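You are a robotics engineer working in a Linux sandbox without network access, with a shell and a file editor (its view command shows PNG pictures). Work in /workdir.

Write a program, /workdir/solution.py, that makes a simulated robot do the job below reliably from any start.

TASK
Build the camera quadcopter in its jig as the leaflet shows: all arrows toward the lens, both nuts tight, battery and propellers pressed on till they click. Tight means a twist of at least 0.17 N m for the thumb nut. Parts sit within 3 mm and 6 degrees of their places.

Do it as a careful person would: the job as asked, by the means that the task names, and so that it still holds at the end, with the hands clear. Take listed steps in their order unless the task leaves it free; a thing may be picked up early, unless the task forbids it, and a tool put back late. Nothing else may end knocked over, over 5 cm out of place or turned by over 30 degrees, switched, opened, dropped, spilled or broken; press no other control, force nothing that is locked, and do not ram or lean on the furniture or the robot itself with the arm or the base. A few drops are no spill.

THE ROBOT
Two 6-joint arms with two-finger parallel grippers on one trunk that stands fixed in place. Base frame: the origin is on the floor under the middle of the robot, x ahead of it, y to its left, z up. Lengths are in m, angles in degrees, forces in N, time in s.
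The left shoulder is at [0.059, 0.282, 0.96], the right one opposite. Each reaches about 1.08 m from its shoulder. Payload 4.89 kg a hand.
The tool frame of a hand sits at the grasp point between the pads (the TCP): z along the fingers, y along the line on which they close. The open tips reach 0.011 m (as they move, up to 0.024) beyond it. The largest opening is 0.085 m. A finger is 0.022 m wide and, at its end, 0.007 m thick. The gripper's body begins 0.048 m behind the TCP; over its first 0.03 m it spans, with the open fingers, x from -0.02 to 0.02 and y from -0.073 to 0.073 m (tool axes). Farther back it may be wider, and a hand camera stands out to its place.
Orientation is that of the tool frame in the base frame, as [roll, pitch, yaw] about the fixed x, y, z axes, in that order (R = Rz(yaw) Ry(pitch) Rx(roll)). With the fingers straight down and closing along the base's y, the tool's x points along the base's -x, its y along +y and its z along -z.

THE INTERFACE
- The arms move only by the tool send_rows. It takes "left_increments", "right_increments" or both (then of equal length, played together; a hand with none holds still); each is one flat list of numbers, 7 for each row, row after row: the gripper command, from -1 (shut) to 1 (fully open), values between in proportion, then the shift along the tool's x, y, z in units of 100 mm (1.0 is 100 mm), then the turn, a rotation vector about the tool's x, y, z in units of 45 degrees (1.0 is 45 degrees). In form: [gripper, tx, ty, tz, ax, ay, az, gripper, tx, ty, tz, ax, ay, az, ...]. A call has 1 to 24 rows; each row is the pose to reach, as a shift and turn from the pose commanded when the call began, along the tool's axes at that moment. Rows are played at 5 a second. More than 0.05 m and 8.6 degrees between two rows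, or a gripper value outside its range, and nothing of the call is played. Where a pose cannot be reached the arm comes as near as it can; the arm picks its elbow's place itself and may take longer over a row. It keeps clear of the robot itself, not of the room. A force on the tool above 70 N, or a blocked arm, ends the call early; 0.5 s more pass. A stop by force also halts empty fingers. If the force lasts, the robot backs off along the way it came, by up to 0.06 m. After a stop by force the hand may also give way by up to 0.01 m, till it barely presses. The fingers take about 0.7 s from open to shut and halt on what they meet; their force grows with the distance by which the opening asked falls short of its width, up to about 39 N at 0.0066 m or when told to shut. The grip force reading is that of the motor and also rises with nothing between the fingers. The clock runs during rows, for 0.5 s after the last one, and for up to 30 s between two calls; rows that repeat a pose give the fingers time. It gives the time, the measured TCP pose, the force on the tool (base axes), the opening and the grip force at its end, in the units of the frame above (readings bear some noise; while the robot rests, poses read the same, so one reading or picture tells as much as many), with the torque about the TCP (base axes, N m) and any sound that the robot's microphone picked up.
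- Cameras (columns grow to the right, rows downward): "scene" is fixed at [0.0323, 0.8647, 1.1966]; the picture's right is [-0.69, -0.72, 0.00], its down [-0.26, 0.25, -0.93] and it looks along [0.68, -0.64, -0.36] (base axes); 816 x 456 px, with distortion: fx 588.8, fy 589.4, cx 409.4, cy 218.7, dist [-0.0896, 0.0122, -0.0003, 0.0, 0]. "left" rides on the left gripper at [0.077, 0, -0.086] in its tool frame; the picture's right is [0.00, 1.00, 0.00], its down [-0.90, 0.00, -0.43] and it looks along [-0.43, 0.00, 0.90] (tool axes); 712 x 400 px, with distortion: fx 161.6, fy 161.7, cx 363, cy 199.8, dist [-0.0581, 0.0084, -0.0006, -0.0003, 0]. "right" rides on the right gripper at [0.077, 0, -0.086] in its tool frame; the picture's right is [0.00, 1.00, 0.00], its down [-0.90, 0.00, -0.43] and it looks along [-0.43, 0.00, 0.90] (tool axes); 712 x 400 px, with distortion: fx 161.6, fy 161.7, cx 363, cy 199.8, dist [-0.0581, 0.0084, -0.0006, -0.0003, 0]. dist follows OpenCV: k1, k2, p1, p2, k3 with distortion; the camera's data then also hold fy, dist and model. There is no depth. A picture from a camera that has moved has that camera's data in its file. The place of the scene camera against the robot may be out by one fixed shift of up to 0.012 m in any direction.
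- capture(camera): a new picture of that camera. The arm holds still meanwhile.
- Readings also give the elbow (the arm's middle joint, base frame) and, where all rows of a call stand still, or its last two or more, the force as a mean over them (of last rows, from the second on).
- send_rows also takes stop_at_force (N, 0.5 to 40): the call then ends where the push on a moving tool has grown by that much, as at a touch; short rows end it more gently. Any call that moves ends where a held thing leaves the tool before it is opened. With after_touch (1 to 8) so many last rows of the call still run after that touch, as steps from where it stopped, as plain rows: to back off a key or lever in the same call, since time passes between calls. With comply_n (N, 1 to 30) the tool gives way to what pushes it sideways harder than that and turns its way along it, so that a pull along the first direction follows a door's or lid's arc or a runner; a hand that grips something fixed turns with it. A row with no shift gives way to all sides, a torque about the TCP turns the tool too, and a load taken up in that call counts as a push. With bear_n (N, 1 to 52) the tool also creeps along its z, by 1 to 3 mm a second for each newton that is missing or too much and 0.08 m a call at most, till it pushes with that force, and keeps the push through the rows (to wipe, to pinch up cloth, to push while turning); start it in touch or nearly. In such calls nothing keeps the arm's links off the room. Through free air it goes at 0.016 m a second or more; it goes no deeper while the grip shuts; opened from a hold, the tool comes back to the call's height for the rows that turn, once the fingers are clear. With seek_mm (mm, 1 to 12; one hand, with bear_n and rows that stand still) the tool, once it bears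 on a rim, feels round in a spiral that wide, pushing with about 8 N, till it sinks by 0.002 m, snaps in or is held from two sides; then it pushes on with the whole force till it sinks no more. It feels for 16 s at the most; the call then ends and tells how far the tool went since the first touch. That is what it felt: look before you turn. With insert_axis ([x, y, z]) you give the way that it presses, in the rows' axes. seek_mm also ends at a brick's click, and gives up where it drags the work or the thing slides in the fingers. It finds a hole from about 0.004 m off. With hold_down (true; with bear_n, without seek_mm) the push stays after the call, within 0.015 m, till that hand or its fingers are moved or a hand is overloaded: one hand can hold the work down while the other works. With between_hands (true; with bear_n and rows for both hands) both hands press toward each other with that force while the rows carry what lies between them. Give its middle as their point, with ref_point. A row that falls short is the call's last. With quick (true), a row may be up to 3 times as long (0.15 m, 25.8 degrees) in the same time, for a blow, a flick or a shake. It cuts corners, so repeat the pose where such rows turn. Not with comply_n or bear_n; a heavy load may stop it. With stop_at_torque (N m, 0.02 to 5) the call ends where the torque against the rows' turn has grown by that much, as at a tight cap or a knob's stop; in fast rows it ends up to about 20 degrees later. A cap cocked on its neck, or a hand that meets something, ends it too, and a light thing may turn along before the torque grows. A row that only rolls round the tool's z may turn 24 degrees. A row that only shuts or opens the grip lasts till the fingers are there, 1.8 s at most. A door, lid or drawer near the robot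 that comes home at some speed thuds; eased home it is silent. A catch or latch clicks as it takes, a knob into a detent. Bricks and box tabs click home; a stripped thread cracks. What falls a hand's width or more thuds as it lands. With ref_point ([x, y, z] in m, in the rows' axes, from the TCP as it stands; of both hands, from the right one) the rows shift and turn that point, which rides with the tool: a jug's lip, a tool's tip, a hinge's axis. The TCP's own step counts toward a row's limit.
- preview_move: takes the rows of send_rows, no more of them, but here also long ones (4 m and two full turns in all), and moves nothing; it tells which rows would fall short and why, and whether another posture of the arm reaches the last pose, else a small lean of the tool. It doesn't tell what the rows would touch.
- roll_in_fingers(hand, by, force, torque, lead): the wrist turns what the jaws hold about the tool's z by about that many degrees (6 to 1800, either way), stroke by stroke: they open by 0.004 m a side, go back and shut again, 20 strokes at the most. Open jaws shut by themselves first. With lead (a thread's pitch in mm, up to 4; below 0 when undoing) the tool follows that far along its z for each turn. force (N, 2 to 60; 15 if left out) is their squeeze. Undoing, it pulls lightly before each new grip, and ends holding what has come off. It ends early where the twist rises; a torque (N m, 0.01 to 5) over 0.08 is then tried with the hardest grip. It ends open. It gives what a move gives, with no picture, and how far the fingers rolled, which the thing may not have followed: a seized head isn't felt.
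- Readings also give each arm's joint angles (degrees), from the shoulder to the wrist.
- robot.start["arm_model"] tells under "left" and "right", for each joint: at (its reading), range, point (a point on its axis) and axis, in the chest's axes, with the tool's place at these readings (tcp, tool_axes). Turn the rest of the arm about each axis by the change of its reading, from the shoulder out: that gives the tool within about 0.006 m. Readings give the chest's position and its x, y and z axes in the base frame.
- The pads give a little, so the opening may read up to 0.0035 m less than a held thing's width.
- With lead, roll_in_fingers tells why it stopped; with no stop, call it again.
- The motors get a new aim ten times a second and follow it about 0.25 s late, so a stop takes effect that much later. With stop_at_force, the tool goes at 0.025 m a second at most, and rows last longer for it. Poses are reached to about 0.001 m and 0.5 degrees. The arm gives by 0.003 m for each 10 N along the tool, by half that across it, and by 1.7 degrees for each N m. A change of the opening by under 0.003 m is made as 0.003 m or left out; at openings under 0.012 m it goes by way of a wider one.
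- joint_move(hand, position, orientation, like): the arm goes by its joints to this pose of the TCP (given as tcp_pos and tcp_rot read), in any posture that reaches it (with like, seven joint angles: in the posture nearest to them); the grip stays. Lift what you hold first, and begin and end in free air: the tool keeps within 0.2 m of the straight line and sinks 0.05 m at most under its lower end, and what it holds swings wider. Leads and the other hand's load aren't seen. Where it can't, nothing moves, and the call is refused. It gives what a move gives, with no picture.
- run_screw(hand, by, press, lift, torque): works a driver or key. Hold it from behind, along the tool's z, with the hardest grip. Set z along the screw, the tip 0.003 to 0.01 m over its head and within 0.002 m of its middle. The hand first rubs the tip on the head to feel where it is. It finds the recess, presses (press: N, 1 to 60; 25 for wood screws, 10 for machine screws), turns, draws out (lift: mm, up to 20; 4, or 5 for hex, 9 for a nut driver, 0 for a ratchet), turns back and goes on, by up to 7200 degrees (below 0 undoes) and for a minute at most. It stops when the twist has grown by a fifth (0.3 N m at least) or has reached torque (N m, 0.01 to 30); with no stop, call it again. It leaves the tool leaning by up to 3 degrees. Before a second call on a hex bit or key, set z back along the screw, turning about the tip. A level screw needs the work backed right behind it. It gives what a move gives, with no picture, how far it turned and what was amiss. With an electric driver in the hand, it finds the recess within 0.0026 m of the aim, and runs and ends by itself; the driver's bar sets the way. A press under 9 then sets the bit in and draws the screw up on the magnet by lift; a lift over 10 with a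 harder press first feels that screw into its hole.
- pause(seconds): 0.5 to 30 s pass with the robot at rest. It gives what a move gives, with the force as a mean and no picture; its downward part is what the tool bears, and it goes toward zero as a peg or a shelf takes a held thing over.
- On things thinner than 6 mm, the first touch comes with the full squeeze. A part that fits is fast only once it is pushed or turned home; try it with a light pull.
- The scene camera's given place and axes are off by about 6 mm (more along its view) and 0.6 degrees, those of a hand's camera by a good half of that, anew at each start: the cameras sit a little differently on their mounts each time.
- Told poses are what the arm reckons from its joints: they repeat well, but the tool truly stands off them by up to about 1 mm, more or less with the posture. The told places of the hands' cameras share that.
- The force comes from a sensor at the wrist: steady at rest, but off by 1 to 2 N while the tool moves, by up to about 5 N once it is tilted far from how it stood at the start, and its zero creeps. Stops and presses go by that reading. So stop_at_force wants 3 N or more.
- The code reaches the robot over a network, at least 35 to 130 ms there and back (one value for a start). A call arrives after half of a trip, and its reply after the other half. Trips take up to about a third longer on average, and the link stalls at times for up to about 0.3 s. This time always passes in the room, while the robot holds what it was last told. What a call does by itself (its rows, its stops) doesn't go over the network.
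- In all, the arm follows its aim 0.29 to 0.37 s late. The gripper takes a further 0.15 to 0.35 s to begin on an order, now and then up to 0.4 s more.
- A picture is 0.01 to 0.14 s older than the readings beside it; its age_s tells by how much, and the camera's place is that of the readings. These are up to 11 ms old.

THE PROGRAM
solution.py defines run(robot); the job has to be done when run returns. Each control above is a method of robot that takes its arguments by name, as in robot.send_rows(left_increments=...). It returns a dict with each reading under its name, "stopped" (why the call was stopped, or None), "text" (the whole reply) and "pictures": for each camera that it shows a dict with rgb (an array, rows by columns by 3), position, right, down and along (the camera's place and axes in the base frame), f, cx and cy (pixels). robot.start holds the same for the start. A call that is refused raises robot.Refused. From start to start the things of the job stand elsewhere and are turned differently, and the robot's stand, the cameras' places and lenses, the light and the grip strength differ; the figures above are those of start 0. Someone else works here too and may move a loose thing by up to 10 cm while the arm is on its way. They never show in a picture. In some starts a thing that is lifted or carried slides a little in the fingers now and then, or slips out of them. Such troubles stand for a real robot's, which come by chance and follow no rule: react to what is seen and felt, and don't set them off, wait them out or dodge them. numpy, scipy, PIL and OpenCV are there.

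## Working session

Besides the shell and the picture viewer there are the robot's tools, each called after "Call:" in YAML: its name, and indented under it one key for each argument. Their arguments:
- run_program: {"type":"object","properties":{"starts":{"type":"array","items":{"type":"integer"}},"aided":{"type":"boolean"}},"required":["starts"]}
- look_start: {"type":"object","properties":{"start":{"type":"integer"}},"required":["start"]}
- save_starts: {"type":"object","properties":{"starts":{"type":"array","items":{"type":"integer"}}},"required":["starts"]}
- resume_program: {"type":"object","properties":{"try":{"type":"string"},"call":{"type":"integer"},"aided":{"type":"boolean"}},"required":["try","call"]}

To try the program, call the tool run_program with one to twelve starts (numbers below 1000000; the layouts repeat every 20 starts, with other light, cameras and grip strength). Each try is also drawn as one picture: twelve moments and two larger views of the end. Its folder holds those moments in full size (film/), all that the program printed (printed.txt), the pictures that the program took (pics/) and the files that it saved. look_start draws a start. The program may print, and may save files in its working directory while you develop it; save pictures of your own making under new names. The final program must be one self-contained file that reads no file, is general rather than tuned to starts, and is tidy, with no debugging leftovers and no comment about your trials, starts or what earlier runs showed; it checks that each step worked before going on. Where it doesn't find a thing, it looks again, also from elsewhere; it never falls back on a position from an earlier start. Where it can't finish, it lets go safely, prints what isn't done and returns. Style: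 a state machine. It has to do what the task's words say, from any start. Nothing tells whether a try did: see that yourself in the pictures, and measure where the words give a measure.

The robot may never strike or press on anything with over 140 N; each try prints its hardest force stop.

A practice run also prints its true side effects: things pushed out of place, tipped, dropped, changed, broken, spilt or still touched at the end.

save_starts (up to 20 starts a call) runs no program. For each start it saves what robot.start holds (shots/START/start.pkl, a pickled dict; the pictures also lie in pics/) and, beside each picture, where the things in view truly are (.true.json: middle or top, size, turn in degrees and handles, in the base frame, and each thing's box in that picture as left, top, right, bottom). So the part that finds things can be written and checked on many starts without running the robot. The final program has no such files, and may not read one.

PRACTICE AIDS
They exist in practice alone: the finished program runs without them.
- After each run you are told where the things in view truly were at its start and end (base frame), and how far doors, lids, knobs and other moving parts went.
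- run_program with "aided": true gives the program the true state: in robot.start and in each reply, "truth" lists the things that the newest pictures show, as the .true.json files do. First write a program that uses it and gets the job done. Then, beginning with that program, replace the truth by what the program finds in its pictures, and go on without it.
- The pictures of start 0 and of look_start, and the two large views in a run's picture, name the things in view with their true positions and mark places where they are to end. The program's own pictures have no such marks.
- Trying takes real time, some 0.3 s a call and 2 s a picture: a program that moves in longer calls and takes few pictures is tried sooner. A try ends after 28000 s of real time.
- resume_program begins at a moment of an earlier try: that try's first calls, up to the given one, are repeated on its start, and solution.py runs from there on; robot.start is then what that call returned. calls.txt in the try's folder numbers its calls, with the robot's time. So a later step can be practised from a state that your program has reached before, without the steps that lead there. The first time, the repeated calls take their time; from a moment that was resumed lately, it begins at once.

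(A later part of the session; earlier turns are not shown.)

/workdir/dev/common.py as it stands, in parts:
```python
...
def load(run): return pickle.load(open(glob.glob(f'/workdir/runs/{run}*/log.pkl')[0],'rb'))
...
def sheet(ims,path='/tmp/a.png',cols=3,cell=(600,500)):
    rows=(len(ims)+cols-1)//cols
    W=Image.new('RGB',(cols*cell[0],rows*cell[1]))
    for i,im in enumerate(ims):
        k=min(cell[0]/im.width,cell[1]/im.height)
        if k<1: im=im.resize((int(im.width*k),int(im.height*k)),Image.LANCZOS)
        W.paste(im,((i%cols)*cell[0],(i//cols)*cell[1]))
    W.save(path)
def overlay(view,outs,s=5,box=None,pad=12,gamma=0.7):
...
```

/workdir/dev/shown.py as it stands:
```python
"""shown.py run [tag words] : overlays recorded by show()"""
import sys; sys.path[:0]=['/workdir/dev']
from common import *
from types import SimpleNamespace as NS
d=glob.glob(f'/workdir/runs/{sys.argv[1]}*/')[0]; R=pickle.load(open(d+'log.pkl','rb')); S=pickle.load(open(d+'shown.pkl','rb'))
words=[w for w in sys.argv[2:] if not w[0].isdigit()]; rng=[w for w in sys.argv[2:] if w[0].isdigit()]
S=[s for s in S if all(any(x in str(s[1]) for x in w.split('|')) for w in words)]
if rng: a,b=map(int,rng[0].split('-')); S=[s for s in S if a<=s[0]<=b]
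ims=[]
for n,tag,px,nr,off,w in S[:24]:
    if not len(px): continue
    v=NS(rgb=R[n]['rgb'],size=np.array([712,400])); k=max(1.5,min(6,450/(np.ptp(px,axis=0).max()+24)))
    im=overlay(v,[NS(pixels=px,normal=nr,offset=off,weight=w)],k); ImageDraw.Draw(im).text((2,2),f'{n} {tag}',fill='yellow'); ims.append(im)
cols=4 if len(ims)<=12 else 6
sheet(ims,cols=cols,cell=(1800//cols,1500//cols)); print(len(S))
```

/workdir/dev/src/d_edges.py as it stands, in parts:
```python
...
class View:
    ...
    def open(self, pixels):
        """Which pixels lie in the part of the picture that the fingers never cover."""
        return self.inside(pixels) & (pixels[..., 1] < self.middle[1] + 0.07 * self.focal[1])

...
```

Call:
run_program:
  starts: [161,162,163,164,168,170,171,172]

```text
start 161: the program ran to its end; ended at 1260 s after 550 calls; force stops 0; side effects: none; picture: runs/024_start161/film.png
truly, at the start (base frame, m): motor arm middle [0.562, 0.028, 0.762], turned -100.0 degrees; motor arm middle [0.67, 0.208, 0.762], turned -54.0 degrees; motor arm middle [0.637, 0.346, 0.762], turned 47.0 degrees; motor arm middle [0.577, 0.472, 0.762], turned -130.0 degrees; clamp plate middle [0.857, -0.008, 0.756], turned -167.0 degrees; speed controller middle [0.739, -0.457, 0.744], turned -56.0 degrees; flight controller middle [0.69, -0.354, 0.744], turned 11.0 degrees; flight camera middle [0.618, -0.393, 0.751], turned 33.0 degrees; spacer sleeve middle [0.872, -0.329, 0.753], turned 40.0 degrees; spacer sleeve middle [0.969, -0.195, 0.753], turned -80.0 degrees; top deck middle [0.776, -0.212, 0.758], turned -90.0 degrees; green propeller middle [0.734, 0.332, 0.746], turned -103.0 degrees; orange propeller middle [0.859, 0.169, 0.746],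 turned -166.0 degrees; green propeller middle [0.91, 0.377, 0.746], turned -177.0 degrees; orange propeller middle [0.874, 0.443, 0.746], turned 142.0 degrees; thumb nut middle [0.553, -0.123, 0.747], turned 106.0 degrees
truly, at the end (base frame, m): motor arm middle [0.681, 0.0, 0.78], turned -136.0 degrees; motor arm middle [0.779, 0.099, 0.78], turned 46.0 degrees; motor arm middle [0.78, 0.001, 0.78], turned -44.0 degrees; motor arm middle [0.681, 0.098, 0.78], turned 136.0 degrees; clamp plate middle [0.719, 0.05, 0.78], turned -90.0 degrees; speed controller middle [0.731, 0.05, 0.776], turned -90.0 degrees; flight controller middle [0.731, 0.05, 0.785], turned -90.0 degrees; flight camera middle [0.66, 0.05, 0.783], turned -90.0 degrees; top deck middle [0.721, 0.05, 0.803], turned -90.0 degrees; green propeller middle [0.652, 0.126, 0.794], turned 138.0 degrees; orange propeller middle [0.652, -0.028, 0.794], turned -137.0 degrees; green propeller middle [0.809, -0.027, 0.794], turned 137.0 degrees; orange propeller middle [0.807, 0.127, 0.794], turned -136.0 degrees; thumb nut middle [0.774, 0.05, 0.808], turned 30.0 degrees; thumb nut middle [0.686, 0.05, 0.807], turned -91.0 degrees; yellow battery middle [0.73, 0.05, 0.812], turned -89.0 degrees
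The quadcopter is built.
real 1459 cpu 57 seated 18

start 162: the program ran to its end; ended at 1448 s after 692 calls; force stops 0; side effects: none; picture: runs/024_start162/film.png
truly, at the start (base frame, m): motor arm middle [0.569, 0.168, 0.762], turned 26.0 degrees; motor arm middle [0.608, 0.393, 0.762], turned -177.0 degrees; motor arm middle [0.5, 0.241, 0.762], turned -1.0 degrees; motor arm middle [0.471, 0.366, 0.762], turned -68.0 degrees; clamp plate middle [0.647, -0.445, 0.752], turned 135.0 degrees; speed controller middle [0.796, -0.32, 0.744], turned 67.0 degrees; flight controller middle [0.864, -0.381, 0.744], turned 71.0 degrees; flight camera middle [0.51, -0.082, 0.751], turned 7.0 degrees; spacer sleeve middle [0.781, -0.406, 0.753], turned -137.0 degrees; spacer sleeve middle [0.495, -0.226, 0.753], turned 71.0 degrees; top deck middle [0.668, -0.324, 0.758], turned -87.0 degrees; green propeller middle [0.62, 0.054, 0.752], turned 40.0 degrees; orange propeller middle [0.761, 0.254, 0.754], turned 37.0 degrees; green propeller middle [0.769, -0.005, 0.746], turned -111.0 degrees; orange propeller middle [0.692, -0.168, 0.746], turned 6.0 degrees; thumb nut middle [0.44, 0.016, 0.747], turned -97.0 degrees
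truly, at the end (base frame, m): motor arm middle [0.679, -0.001, 0.78], turned 45.0 degrees; motor arm middle [0.581, -0.099, 0.78], turned -135.0 degrees; motor arm middle [0.679, -0.098, 0.78], turned -44.0 degrees; motor arm middle [0.581, 0.0, 0.78], turned 134.0 degrees; clamp plate middle [0.617, -0.05, 0.78], turned -90.0 degrees; speed controller middle [0.629, -0.049, 0.776], turned -90.0 degrees; flight controller middle [0.629, -0.049, 0.785], turned -90.0 degrees; flight camera middle [0.559, -0.049, 0.783], turned -90.0 degrees; top deck middle [0.621, -0.049, 0.803], turned -90.0 degrees; green propeller middle [0.553, 0.029, 0.794], turned -44.0 degrees; orange propeller middle [0.707, 0.027, 0.794], turned 43.0 degrees; green propeller middle [0.708, -0.126, 0.794], turned 137.0 degrees; orange propeller middle [0.552, -0.127, 0.794], turned 43.0 degrees; thumb nut middle [0.674, -0.05, 0.807], turned 69.0 degrees; thumb nut middle [0.586, -0.05, 0.808], turned -172.0 degrees; yellow battery middle [0.629, -0.049, 0.811], turned -90.0 degrees
Setback in aim: the motor arm slipped out of the fingers
Setback in aim: the clamp plate slipped out of the fingers
Setback in aim: the flight controller slipped out of the fingers
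The quadcopter is built.
real 1592 cpu 96 seated 18

start 163: the program ran to its end; ended at 1248 s after 541 calls; force stops 0; side effects: none; picture: runs/024_start163/film.png
truly, at the start (base frame, m): motor arm middle [0.477, 0.213, 0.762], turned -159.0 degrees; motor arm middle [0.552, 0.305, 0.762], turned 18.0 degrees; motor arm middle [0.523, 0.376, 0.762], turned -6.0 degrees; motor arm middle [0.506, 0.526, 0.762], turned 64.0 degrees; clamp plate middle [0.462, 0.09, 0.757], turned 7.0 degrees; speed controller middle [0.726, -0.267, 0.744], turned 163.0 degrees; flight controller middle [0.466, 0.008, 0.744], turned -143.0 degrees; flight camera middle [0.588, -0.202, 0.751], turned 148.0 degrees; spacer sleeve middle [0.804, 0.068, 0.753], turned 165.0 degrees; spacer sleeve middle [0.416, -0.079, 0.753], turned -32.0 degrees; top deck middle [0.688, -0.133, 0.758], turned -85.0 degrees; green propeller middle [0.743, 0.485, 0.746], turned 119.0 degrees; orange propeller middle [0.59, 0.481, 0.746], turned -73.0 degrees; green propeller middle [0.685, 0.227, 0.746], turned 13.0 degrees; orange propeller middle [0.785, 0.249, 0.746], turned -87.0 degrees; thumb nut middle [0.64, -0.303, 0.747], turned 149.0 degrees
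truly, at the end (base frame, m): motor arm middle [0.58, 0.052, 0.78], turned -137.0 degrees; motor arm middle [0.679, 0.052, 0.78], turned -44.0 degrees; motor arm middle [0.679, 0.149, 0.78], turned 45.0 degrees; motor arm middle [0.582, 0.15, 0.78], turned 134.0 degrees; clamp plate middle [0.618, 0.1, 0.78], turned -90.0 degrees; speed controller middle [0.63, 0.101, 0.776], turned -90.0 degrees; flight controller middle [0.63, 0.101, 0.785], turned -90.0 degrees; flight camera middle [0.559, 0.101, 0.783], turned -90.0 degrees; spacer sleeve middle [0.586, 0.101, 0.785], turned -178.0 degrees; spacer sleeve middle [0.674, 0.1, 0.784], turned -11.0 degrees; top deck middle [0.621, 0.101, 0.803], turned -90.0 degrees; green propeller middle [0.554, 0.179, 0.794], turned 137.0 degrees; orange propeller middle [0.707, 0.178, 0.794], turned -137.0 degrees; green propeller middle [0.709, 0.024, 0.794], turned -42.0 degrees; orange propeller middle [0.551, 0.025, 0.794], turned 41.0 degrees; thumb nut middle [0.674, 0.1, 0.807], turned 25.0 degrees
The quadcopter is built.
real 1359 cpu 60 seated 18

start 164: the program ran to its end; ended at 1427 s after 669 calls; force stops 0; side effects: none; picture: runs/024_start164/film.png
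truly, at the start (base frame, m): motor arm middle [0.63, 0.109, 0.762], turned 89.0 degrees; motor arm middle [0.698, 0.296, 0.762], turned -117.0 degrees; motor arm middle [0.623, 0.403, 0.762], turned 1.0 degrees; motor arm middle [0.643, 0.513, 0.762], turned 133.0 degrees; clamp plate middle [0.757, -0.026, 0.763], turned -49.0 degrees; speed controller middle [0.939, -0.288, 0.744], turned -100.0 degrees; flight controller middle [0.864, -0.239, 0.744], turned 95.0 degrees; flight camera middle [0.916, 0.076, 0.751], turned -4.0 degrees; spacer sleeve middle [0.71, -0.251, 0.753], turned -7.0 degrees; spacer sleeve middle [0.607, -0.281, 0.753], turned -85.0 degrees; top deck middle [0.822, -0.145, 0.758], turned -86.0 degrees; green propeller middle [0.851, 0.508, 0.746], turned 18.0 degrees; orange propeller middle [0.652, 0.198, 0.747], turned 10.0 degrees; green propeller middle [0.912, 0.385, 0.746], turned 73.0 degrees; orange propeller middle [0.865, 0.222, 0.746], turned 12.0 degrees; thumb nut middle [0.671, -0.268, 0.747], turned -113.0 degrees
truly, at the end (base frame, m): motor arm middle [0.828, 0.051, 0.78], turned -45.0 degrees; motor arm middle [0.73, 0.149, 0.78], turned 136.0 degrees; motor arm middle [0.731, 0.051, 0.78], turned -135.0 degrees; motor arm middle [0.828, 0.15, 0.78], turned 46.0 degrees; clamp plate middle [0.768, 0.101, 0.78], turned -91.0 degrees; speed controller middle [0.78, 0.101, 0.776], turned -91.0 degrees; flight controller middle [0.78, 0.101, 0.785], turned -91.0 degrees; flight camera middle [0.709, 0.102, 0.783], turned -91.0 degrees; top deck middle [0.77, 0.101, 0.803], turned -90.0 degrees; green propeller middle [0.701, 0.177, 0.794], turned -42.0 degrees; orange propeller middle [0.702, 0.022, 0.794], turned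 43.0 degrees; green propeller middle [0.857, 0.023, 0.794], turned -44.0 degrees; orange propeller middle [0.856, 0.178, 0.794], turned 44.0 degrees; thumb nut middle [0.824, 0.1, 0.807], turned 101.0 degrees; thumb nut middle [0.736, 0.1, 0.808], turned 23.0 degrees; yellow battery middle [0.78, 0.101, 0.811], turned 89.0 degrees
Setback in take: the motor arm slipped out of the fingers
Setback in aim: the spacer sleeve slipped out of the fingers
The quadcopter is built.
real 1549 cpu 87 seated 18

start 168: the program ran to its end; ended at 1209 s after 560 calls; force stops 0; side effects: none; picture: runs/024_start168/film.png
truly, at the start (base frame, m): motor arm middle [0.648, 0.296, 0.762], turned -76.0 degrees; motor arm middle [0.545, 0.284, 0.762], turned 4.0 degrees; motor arm middle [0.583, 0.426, 0.762], turned 88.0 degrees; motor arm middle [0.507, 0.128, 0.762], turned 112.0 degrees; clamp plate middle [0.479, -0.088, 0.752], turned -176.0 degrees; speed controller middle [0.811, 0.09, 0.744], turned 64.0 degrees; flight controller middle [0.814, -0.282, 0.744], turned 107.0 degrees; flight camera middle [0.865, -0.066, 0.751], turned 166.0 degrees; spacer sleeve middle [0.474, 0.043, 0.753], turned 117.0 degrees; spacer sleeve middle [0.648, -0.22, 0.753], turned 57.0 degrees; top deck middle [0.714, -0.149, 0.758], turned -92.0 degrees; green propeller middle [0.82, 0.464, 0.754], turned -20.0 degrees; orange propeller middle [0.822, 0.23, 0.746], turned 172.0 degrees; green propeller middle [0.817, 0.303, 0.753], turned 173.0 degrees; orange propeller middle [0.81, 0.562, 0.746], turned 45.0 degrees; thumb nut middle [0.647, -0.286, 0.747], turned -100.0 degrees
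truly, at the end (base frame, m): motor arm middle [0.631, 0.148, 0.78], turned 135.0 degrees; motor arm middle [0.729, 0.052, 0.78], turned -43.0 degrees; motor arm middle [0.728, 0.149, 0.78], turned 45.0 degrees; motor arm middle [0.631, 0.051, 0.78], turned -135.0 degrees; clamp plate middle [0.667, 0.1, 0.78], turned -90.0 degrees; speed controller middle [0.68, 0.1, 0.776], turned -90.0 degrees; flight controller middle [0.68, 0.1, 0.785], turned -90.0 degrees; flight camera middle [0.609, 0.1, 0.783], turned -90.0 degrees; top deck middle [0.671, 0.1, 0.803], turned -90.0 degrees; green propeller middle [0.759, 0.024, 0.794], turned -41.0 degrees; orange propeller middle [0.602, 0.023, 0.794], turned -137.0 degrees; green propeller middle [0.602, 0.177, 0.794], turned 137.0 degrees; orange propeller middle [0.757, 0.178, 0.794], turned 43.0 degrees; thumb nut middle [0.636, 0.1, 0.808], turned -114.0 degrees; thumb nut middle [0.724, 0.1, 0.807], turned 28.0 degrees; yellow battery middle [0.679, 0.1, 0.811], turned 90.0 degrees
The quadcopter is built.
real 1313 cpu 69 seated 18

start 170: the program ran to its end; ended at 1335 s after 616 calls; force stops 0; side effects: none; picture: runs/024_start170/film.png
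truly, at the start (base frame, m): motor arm middle [0.521, 0.035, 0.762], turned 12.0 degrees; motor arm middle [0.547, 0.287, 0.762], turned 28.0 degrees; motor arm middle [0.529, 0.412, 0.762], turned 7.0 degrees; motor arm middle [0.65, 0.486, 0.762], turned 75.0 degrees; clamp plate middle [0.737, -0.273, 0.752], turned 18.0 degrees; speed controller middle [0.567, -0.366, 0.744], turned -32.0 degrees; flight controller middle [0.889, -0.179, 0.744], turned -69.0 degrees; flight camera middle [0.547, 0.195, 0.751], turned -169.0 degrees; spacer sleeve middle [0.561, -0.35, 0.762], turned 22.0 degrees; spacer sleeve middle [0.626, -0.053, 0.753], turned -84.0 degrees; top deck middle [0.726, -0.162, 0.758], turned -90.0 degrees; green propeller middle [0.764, 0.534, 0.746], turned 107.0 degrees; orange propeller middle [0.689, 0.209, 0.748], turned -164.0 degrees; green propeller middle [0.797, 0.349, 0.749], turned 10.0 degrees; orange propeller middle [0.727, -0.024, 0.749], turned 107.0 degrees; thumb nut middle [0.502, -0.047, 0.747], turned 142.0 degrees
truly, at the end (base frame, m): motor arm middle [0.728, 0.149, 0.78], turned 45.0 degrees; motor arm middle [0.729, 0.052, 0.78], turned -43.0 degrees; motor arm middle [0.631, 0.051, 0.78], turned -134.0 degrees; motor arm middle [0.631, 0.149, 0.78], turned 135.0 degrees; clamp plate middle [0.667, 0.1, 0.78], turned -90.0 degrees; speed controller middle [0.679, 0.101, 0.776], turned -90.0 degrees; flight controller middle [0.68, 0.101, 0.785], turned -90.0 degrees; flight camera middle [0.608, 0.1, 0.783], turned -89.0 degrees; top deck middle [0.671, 0.101, 0.803], turned -90.0 degrees; green propeller middle [0.759, 0.024, 0.794], turned -41.0 degrees; orange propeller middle [0.603, 0.022, 0.794], turned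 -136.0 degrees; green propeller middle [0.602, 0.178, 0.794], turned -44.0 degrees; orange propeller middle [0.757, 0.178, 0.794], turned -137.0 degrees; thumb nut middle [0.636, 0.1, 0.808], turned 74.0 degrees; thumb nut middle [0.724, 0.1, 0.807], turned 150.0 degrees; yellow battery middle [0.68, 0.101, 0.811], turned 91.0 degrees
Setback in aim: the motor arm slipped out of the fingers
Setback in take: the thumb nut slipped out of the fingers
The quadcopter is built.
real 1436 cpu 75 seated 18

start 171: the program ran to its end; ended at 1467 s after 697 calls; force stops 0; side effects: none; picture: runs/024_start171/film.png
truly, at the start (base frame, m): motor arm middle [0.675, 0.07, 0.762], turned -106.0 degrees; motor arm middle [0.686, 0.175, 0.762], turned -1.0 degrees; motor arm middle [0.664, 0.389, 0.762], turned -154.0 degrees; motor arm middle [0.952, 0.424, 0.762], turned -115.0 degrees; clamp plate middle [0.836, -0.498, 0.752], turned -98.0 degrees; speed controller middle [0.614, -0.418, 0.744], turned -82.0 degrees; flight controller middle [0.803, -0.372, 0.744], turned -2.0 degrees; flight camera middle [0.93, -0.372, 0.751], turned 62.0 degrees; spacer sleeve middle [0.718, -0.502, 0.753], turned -55.0 degrees; spacer sleeve middle [0.765, -0.158, 0.75], turned -47.0 degrees; top deck middle [0.819, -0.299, 0.758], turned -90.0 degrees; green propeller middle [0.81, 0.243, 0.754], turned -49.0 degrees; orange propeller middle [0.663, 0.289, 0.746], turned -32.0 degrees; green propeller middle [0.921, -0.052, 0.746], turned 91.0 degrees; orange propeller middle [0.8, 0.06, 0.748], turned 129.0 degrees; thumb nut middle [0.616, -0.349, 0.755], turned 118.0 degrees
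truly, at the end (base frame, m): motor arm middle [0.73, -0.002, 0.78], turned 137.0 degrees; motor arm middle [0.829, -0.098, 0.78], turned -43.0 degrees; motor arm middle [0.731, -0.1, 0.78], turned -135.0 degrees; motor arm middle [0.829, -0.002, 0.78], turned 44.0 degrees; clamp plate middle [0.768, -0.05, 0.78], turned -90.0 degrees; speed controller middle [0.781, -0.05, 0.776], turned -90.0 degrees; flight controller middle [0.78, -0.05, 0.785], turned -90.0 degrees; flight camera middle [0.709, -0.051, 0.783], turned -90.0 degrees; top deck middle [0.771, -0.05, 0.803], turned -90.0 degrees; green propeller middle [0.7, 0.025, 0.794], turned -41.0 degrees; orange propeller middle [0.858, 0.026, 0.794], turned 42.0 degrees; green propeller middle [0.859, -0.126, 0.794], turned -41.0 degrees; orange propeller middle [0.702, -0.128, 0.794], turned 43.0 degrees; thumb nut middle [0.736, -0.05, 0.807], turned 2.0 degrees; thumb nut middle [0.824, -0.05, 0.808], turned 54.0 degrees; yellow battery middle [0.78, -0.05, 0.812], turned -90.0 degrees
Setback in aim: the motor arm slipped out of the fingers
Setback in aim: the clamp plate slipped out of the fingers
Setback in take: the fingers met something on their way to the spacer sleeve
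The quadcopter is built.
real 1527 cpu 126 seated 18

start 172: the program ran to its end; ended at 1386 s after 663 calls; force stops 0; side effects: none; picture: runs/024_start172/film.png
truly, at the start (base frame, m): motor arm middle [0.627, 0.157, 0.762], turned -30.0 degrees; motor arm middle [0.582, 0.255, 0.762], turned -23.0 degrees; motor arm middle [0.935, 0.33, 0.762], turned 68.0 degrees; motor arm middle [0.616, 0.341, 0.762], turned 163.0 degrees; clamp plate middle [0.713, -0.161, 0.762], turned -93.0 degrees; speed controller middle [0.634, -0.469, 0.744], turned 174.0 degrees; flight controller middle [0.554, -0.473, 0.744], turned -58.0 degrees; flight camera middle [0.745, -0.362, 0.751], turned 36.0 degrees; spacer sleeve middle [0.558, -0.14, 0.753], turned -24.0 degrees; spacer sleeve middle [0.817, -0.42, 0.753], turned 49.0 degrees; top deck middle [0.777, -0.255, 0.758], turned -95.0 degrees; green propeller middle [0.738, 0.399, 0.747], turned 65.0 degrees; orange propeller middle [0.767, 0.131, 0.746], turned 12.0 degrees; green propeller middle [0.566, 0.464, 0.746], turned -107.0 degrees; orange propeller middle [0.788, 0.245, 0.754], turned -140.0 degrees; thumb nut middle [0.866, -0.325, 0.747], turned 180.0 degrees
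truly, at the end (base frame, m): motor arm middle [0.78, -0.048, 0.78], turned -43.0 degrees; motor arm middle [0.779, 0.049, 0.78], turned 45.0 degrees; motor arm middle [0.681, 0.049, 0.78], turned 135.0 degrees; motor arm middle [0.681, -0.049, 0.78], turned -135.0 degrees; clamp plate middle [0.718, 0.001, 0.78], turned -90.0 degrees; speed controller middle [0.73, 0.001, 0.776], turned -90.0 degrees; flight controller middle [0.73, 0.001, 0.785], turned -90.0 degrees; flight camera middle [0.658, 0.001, 0.783], turned -90.0 degrees; spacer sleeve middle [0.774, 0.001, 0.785], turned -11.0 degrees; spacer sleeve middle [0.686, 0.001, 0.785], turned 52.0 degrees; top deck middle [0.721, 0.001, 0.803], turned -90.0 degrees; green propeller middle [0.652, 0.077, 0.794], turned 137.0 degrees; orange propeller middle [0.652, -0.077, 0.794], turned 43.0 degrees; green propeller middle [0.809, -0.076, 0.794], turned 139.0 degrees; orange propeller middle [0.807, 0.078, 0.794], turned -137.0 degrees; thumb nut middle [0.774, 0.0, 0.808], turned 130.0 degrees
Setback in aim: the clamp plate slipped out of the fingers
The quadcopter is built.
real 1572 cpu 119 seated 18
```

```bash
cd /workdir; python dev/sum.py 024 | sed -e 's/ | [0-9]*:[a-z ]*:\(seek\|first\|relay\)[^|]*//g' -e 's/| [0-9]*:[a-z ]*:\(seek\|first\|relay\)[^|]*//g' | cut -c1-1100; grep -c ok /tmp/fuzz.txt; grep BAD /tmp/fuzz.txt | cut -c1-200
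```

```text
024_start161 t=1257 calls=549 81:motor arm:slide [-0.25  0.41  0.87  0.   -1.03  0.25] px1.2| 343:top deck:slide [ 0.34 -0.04  2.53 -0.    0.14 -0.09] px2.1| 431:battery f:slide [ 0.65 -0.   -1.26  0.01 -3.72 -0.06] px1.9| 460:orange pr:slide [-0.26 -0.31 -1.58  0.01 -0.04 -0.5 ] px1.6 | 473:orange pr:PRESS
024_start162 t=1443 calls=689 103:orange pr:relay | 150:motor arm:!!motor arm slipped out of fingers | 162:motor arm:examined motor arm [571.15 164.45 761.76] 0.0 0.65 5 | 213:motor arm:slide [ 1.71  0.1   1.51  0.01 -3.81  0.14] px4.4 | 257:clamp pla:!!clamp plate slipped out of fingers | 268:clamp pla:examined clamp plate [ 593.56 -254.6   762.73] 8.51 0.77 5 | 331:speed con:slide [ 0.75  0.02  0.23 -0.01 -3.85  0.03] px1.1| 343:speed con:slide [-0.47 -0.04  2.06 -0.01  2.88  0.02] px1.2 | 355:flight ca:remeas flight q0.49 d1 | 385:flight co:THUD | 385:flight co:!!flight controller slipped out of fingers | 396:flight co:examined flight controller [ 874.43 -384.84  744.41] 0.0 0.7| 613:orange pr:PRESS | 665:green pro:tilts [17.  0. 17.  0.] | 671:green pro:tilts [17.  0. 17.  0.]
024_start163 t=1245 calls=540 109:motor arm:slide [ 0.1   0.   -0.44 -0.    1.56  0.13] px0.8
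024_start164 t=1424 calls=668 81:motor arm:!!motor arm slipped out of fingers | 97:motor arm:examined motor arm [620.06 402.44 761.72] 0.0 0.59 5| 166:motor arm:remeas motor q0.01 d3 | 179:motor arm:examined motor arm [676.51 577.4  761.72] 0.0 0.57 5 | 300:flight ca:holdq0.32 | 305:flight ca:slide [ 0.13 -0.12  1.58 -0.01  0.82  0.01] px1.1 | 358:spacer sl:!!spacer sleeve slipped out of fingers | 371:spacer sl:examined spacer sleeve [807.35   3.1  758.89] 0.25 0.71 5| 540:battery r:slide [ 0.66 -0.    0.09  0.01 -0.14  0.02] px0.8
024_start168 t=1206 calls=559 72:motor arm:remeas motor q0.01 d11 | 87:motor arm:examined motor arm [532.97 328.8  761.74] 0.0 0.69 5 | 188:clamp pla:verify[-1.2, 0.9, -0.3, -3.1, -6.1, 0.3, 0.43, 0.34, 0.43]| 535:green pro:tilts [13.  0. 13.  0.]
024_start170 t=1330 calls=613 128:motor arm:!!motor arm slipped out of fingers | 139:motor arm:examined motor arm [519.04  28.23 761.32] 0.0 0.69 5| 381:top deck:slide [ 0.26 -0.13  5.58  0.02  0.27 -0.09] px3.7 | 397:thumb nut:!!thumb nut slipped out of fingers | 413:thumb nut:examined thumb nut [ 595.94 -277.99  746.32] 0.0 0.75 5| 492:battery f:remeas battery q0.48 d1 | 515:orange pr:tilts [14.  0. 14.  0.] | 521:orange pr:tilts [14.  0. 14.  0.] | 588:green pro:tilts [17.  0. 17.  0.] | 594:green pro:tilts [18.  0. 18.  0.]
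024_start171 t=1464 calls=696 81::examined spacer sleeve [ 765.3  -157.79  750.01] 71.68 0.57 | 198:motor arm:!!motor arm slipped out of fingers | 209:motor arm:examined motor arm [676.73  80.57 764.1 ] 13.08 0.57 5 | 220:motor arm:tilts [13.  0. 13.  0.] | 229:motor arm:tilts [14.  0. 14.  0.] | 271:clamp pla:!!clamp plate slipped out of fingers | 282:clamp pla:examined clamp plate [ 822.97 -381.32  761.24] 0.14 0.75 5| 403:spacer sl:slide [-0.17  0.01 -0.9   0.01 -0.4   0.  ] px0.9 | 420:spacer sl:tilts [72.  0. 42. 30.] | 426:spacer sl:tilts [71.  0. 42. 30.]| 426:spacer sl:!!fingers met something on their way to spacer sleeve | 430:spacer sl:tilts [71.  0. 42. 30.] | 436:spacer sl:tilts [73. 15. 29. 30.]| 446:spacer sl:examined spacer sleeve [ 608.79 -153.1   752.99] 0.0 0.64 5| 581:battery f:holdq0.30
024_start172 t=1384 calls=662 82::examined green propeller [738.24 398.69 746.89] 95.92 0.75 5 | 209:clamp pla:!!clamp plate slipped out of fingers | 221:clamp pla:examined clamp plate [753.27 -32.39 780.1 ] 0.39 0.65 5 | 305:flight ca:slide [ 0.06  0.02  2.41 -0.01 -1.12  0.02] px1.7| 520:orange pr:remeas orange q0.11 d13 | 533:orange pr:examined orange propeller [845.22 144.72 745.34] 0.0 0.75 5 | 614:green pro:tilts [96. 40.  7. 50.] | 620:green pro:tilts [95. 40.  7. 50.]| 625:green pro:slide [-0.91  0.02 -0.12 -0.    1.68  0.01] px0.9 | 630:green pro:examined green propeller [565.68 119.2  745.34] 0.0 0.74 5
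6
```

```bash
cd /workdir; grep -n -B22 -A22 "^verify \[-1.2" runs/024_start168/log.txt | cut -d- -f2- | grep -v "^[0-9]*-lag" | cut -c1-200; python dev/shown.py 024_start168 verify clamp
```

```text
4
```

View /tmp/a.png

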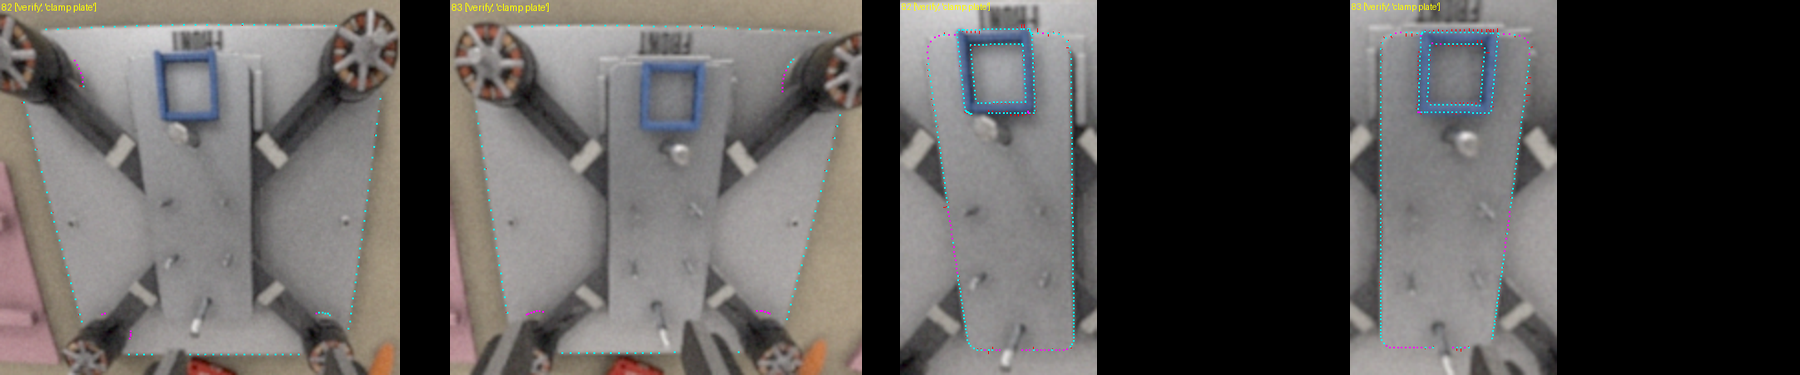

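```bash
cd /workdir; awk '/^choose clamp/{p=1} /^choose flight/{p=0} p' runs/024_start168/log.txt | grep -v "^lag" | cut -c1-200 | head -60
```

```text
choose clamp plate fit left 3.0 0 [ 0.48 -0.09  0.75] [0.68 0.1  0.79] tilts [0. 0. 0. 0.]
== audit t=281 call=188 cpu=38
seat [ 0.19  0.12 -0.09 -0.   -0.    0.02] 0.62
verify [-0.18 -0.06 -0.06 -0.01 -0.01 -0.22] 0.41 [0.41 0.41]
seat [ 0.23  0.09 -0.02 -0.    0.    0.  ] 0.7
verify [ 0.41 -0.   -0.03 -0.01 -0.15 -0.03] 0.37 [0.37 0.39]
seat [ 0.47 -0.04  0.    0.    0.    0.17] 0.69
verify [-1.17  0.94 -0.33 -3.12 -6.13  0.3 ] 0.43 [0.34 0.43]
seat [0.37 0.04 0.02 0.   0.   0.11] 0.68
verify [ 0.29 -0.22 -0.08 -0.13 -0.17 -0.16] 0.36 [0.36 0.37]
== choose t=297 call=204 cpu=39
CHECKPOINT 204 seated 4
choose clamp plate fit left 3.0 0 [ 0.48 -0.09  0.75] [0.68 0.1  0.79] tilts [0. 0. 0. 0.]
== inspect t=297 call=204 cpu=39
remeasure clamp plate 2 [0.72] [ 0.81 -0.68 -0.   -0.    0.    0.2 ] 0.0
grounded 0.0
== choose t=302 call=208 cpu=40
choose clamp plate fit left 1.0 0 [ 0.48 -0.09  0.75] [0.68 0.1  0.79] tilts [0. 0. 0. 0.]
== take t=302 call=208 cpu=40
down [ 0.06 -0.61 -0.25  0.31 -0.08  0.02] [-0.2  0.4  0.6]
shut 55.9 56.2 [-0.1  0.3  0.4] 34.5
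hold [-0.09  0.24 -0.03 -0.01 -0.02  0.1 ] sight [-0.24  0.3  -0.62 -0.01  0.04 -0.02] 0.69
== aim t=310 call=213 cpu=40
slide [ 0.25  0.08 -0.71  0.    0.32  0.06] px 0.36 [0.69 0.56 0.53 0.55 0.54 0.35 0.52 0.55 0.37]
seat [ 0.16  0.23 -0.06 -0.    0.    0.05] 0.7
== insert t=316 call=217 cpu=41
   > 220 send_rows {'stop_at_force': 4} stopped in row 11 (left hand): F
felt [ 0.44 -0.34 -0.11  0.31  0.08  0.17] [-0.5  0.3  1.7]
== release t=327 call=220 cpu=41
== verify t=329 call=222 cpu=41
seat [ 0.1  -0.14 -0.11  0.   -0.    0.09] 0.73
verify [ 0.09 -0.03  0.07  0.    0.04  0.1 ] 0.59 [0.59 0.59]
== record t=332 call=226 cpu=41
== choose t=332 call=226 cpu=41
CHECKPOINT 226 seated 5
choose speed controller fit left 3.33 0 [0.81 0.09 0.74] [0.68 0.1  0.8 ] tilts [0. 0. 0. 0.]
== inspect t=332 call=226 cpu=42
remeasure speed controller 2 [0.7, 0.55, 0.58, 0.55] [ 0.12  0.17  0.    0.   -0.    0.21] 0.0
grounded 0.0
== choose t=337 call=230 cpu=42
choose speed controller fit left 1.33 0 [0.81 0.09 0.74] [0.68 0.1  0.8 ] tilts [0. 0. 0. 0.]
== take t=337 call=230 cpu=42
down [ 0.25  0.81  0.11 -0.09  0.04  0.25] [-0.2 -0.2  0.9]
shut 40.8 40.2 [0.  0.4 0.2] 34.4
hold [ 0.02  0.31  0.    0.   -0.    0.08] sight [ 0.13  0.36 -0.13  0.   -0.    0.09] 0.67
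== aim t=344 call=235 cpu=42
slide [-0.   -0.03  0.07 -0.01  0.32  0.01] px 0.1 [0.82 0.68 0.14 0.67 0.67 0.54 0.67 0.68 0.24]
seat [-0.08 -0.35 -0.05 -0.   -0.    0.1 ] 0.73
== insert t=352 call=239 cpu=43
   > 241 send_rows {'stop_at_force': 4} stopped in row 20 (left hand): F
felt [-0.06 -0.4   0.24 -0.2   0.1  -0.26] [ 0.1 -0.1  1.5]
== release t=358 call=241 cpu=43
== verify t=361 call=243 cpu=43
seat [ 0.21 -0.34  0.    0.   -0.    0.18] 0.76
verify [-0.07 -0.15 -0.03  0.02 -0.03 -0.01] 0.81 [0.81 0.81 0.6  0.65 0.61]
== record t=364 call=247 cpu=44
== choose t=364 call=247 cpu=44
CHECKPOINT 247 seated 6
```

```bash
cd /workdir; cat > /tmp/v.py <<'E'
import sys; sys.path[:0]=['/workdir/dev']
from common import *
from types import SimpleNamespace as NS
d='/workdir/runs/024_start168/'; R=pickle.load(open(d+'log.pkl','rb')); S=pickle.load(open(d+'shown.pkl','rb'))
S=[s for s in S if s[1]==['audit','clamp plate']]; S=[s for i,s in enumerate(S) if i%4>=2]
ims=[]
for n,tag,px,nr,off,w in S:
    v=NS(rgb=R[n]['rgb'],size=np.array([712,400])); im=overlay(v,[NS(pixels=px,normal=nr,offset=off,weight=w)],3.3); ImageDraw.Draw(im).text((2,2),f'{n} {tag}',fill='yellow'); ims.append(im)
sheet(ims,cols=4,cell=(450,470))
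E
python /tmp/v.py
```

```text
(no output)
```

View /tmp/a.png

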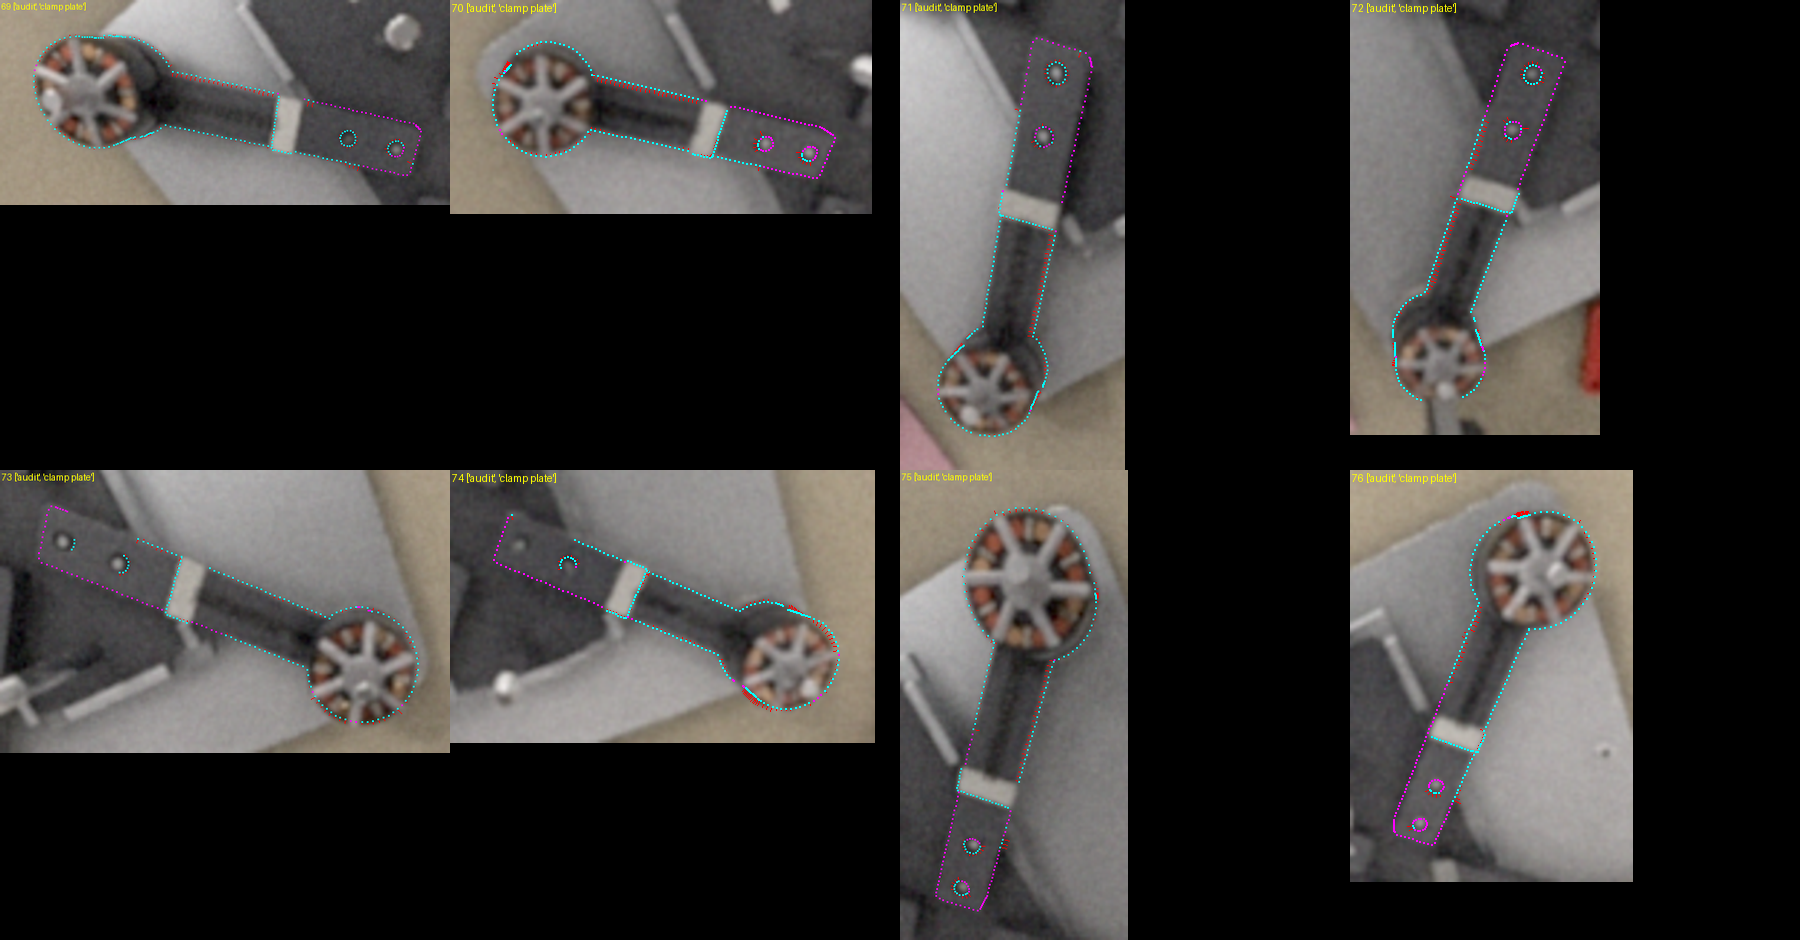

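```bash
cd /workdir; cat /tmp/fuzz.txt | tail -30; pgrep -af t_fuzz; cat dev/conf.json; wc -l dev/src/*
```

```text
100 ok 109s/36  [gre] [cla] !mot93 [motT93>0] !fli180 [fliT180>90] !fli90 [fliT90>0] [spa] !spa90 [spaT90>0] !top180J [topT180>180] [topT180>0] !thu180J [thuT180>90] [thu] [thuT90>0] !thu180 [thuT180>90] !thu90 [thuT90>0]
101 ok 3s/0  !bat0 !gre0
102 ok 8s/4  !mot0 !ora94 !mot0 [oraT94>0]
103 ok 10s/4  !mot0 !spa90 !spa0 !spa90 [spaT90>0] !spa0 [spaT90>0] !gre94 [greT94>0]
104 ok 6s/1  [ora] !mot0 !fli0 [bat] !bat0 !gre0
105 ok 24s/6  [spa] !mot93J !mot93 [motT93>0] !mot93J [motT93>0] !spe0 !top88J [topT88>0] !thu0 [thu] !thu0J !bat90 [batT90>0] !bat180 [batT180>90] [batT90>0]
{"stop":99}
    85 dev/src/a_geometry.py
   221 dev/src/b_solids.py
    35 dev/src/c_hand_shape.py
   166 dev/src/c_models.py
   258 dev/src/d_edges.py
   203 dev/src/e_search.py
   161 dev/src/e_tumble.py
    67 dev/src/f_jig.py
   181 dev/src/g_motion.py
   141 dev/src/h_world.py
   374 dev/src/i_plan.py
   296 dev/src/j_look.py
   341 dev/src/k_job.py
  2529 total
```

```bash
cd /workdir; cat dev/build.py; python dev/build.py --final; wc solution.py; python -m pyflakes solution.py 2>&1 | head; grep -n "DEV\|print(" solution.py | head -30
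```

```text
"""build.py [--final] [extra.py ...]: join dev/src into solution.py (DEV lines are kept unless --final, DEV imports never)"""
import sys,glob,re,os
final='--final' in sys.argv
extra=[a for a in sys.argv[1:] if not a.startswith('--')]
upto=[a[7:] for a in sys.argv if a.startswith('--upto=')]
files=sorted(glob.glob('/workdir/dev/src/*.py'))
if upto: files=[f for f in files if os.path.basename(f)[0]<=upto[0]]
out=[]
for f in files+extra:
    lines=[l for l in open(f).read().split('\n') if not (l.endswith('# DEV') and (final or re.match(r'from [a-z]_\w+ import',l)))]
    out.append('\n'.join(lines).strip('\n'))
text='\n\n\n'.join(out)+'\n'
text=re.sub(r'\n{4,}','\n\n\n',text)
text=text.replace('CONF = {}  # CONF','CONF = '+open('/workdir/dev/conf.json').read().strip())
compile(text,'solution.py','exec')
open('/workdir/solution.py','w').write(text)
print(len(text.split('\n')),'lines')
2466 lines
  2465  16329 132921 solution.py
python3.13: No module named pyflakes
2170:                print(f"Setback in {state.__name__}: {trouble}")
2377:                print("A thumb nut is on its thread, but does not take up the twist.")
2458:                print(f"The {hand.side} hand stays where it is: {trouble}")
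2460:        print("Not fitted: " + ", ".join(undone) if undone else "The quadcopter is built.")
```

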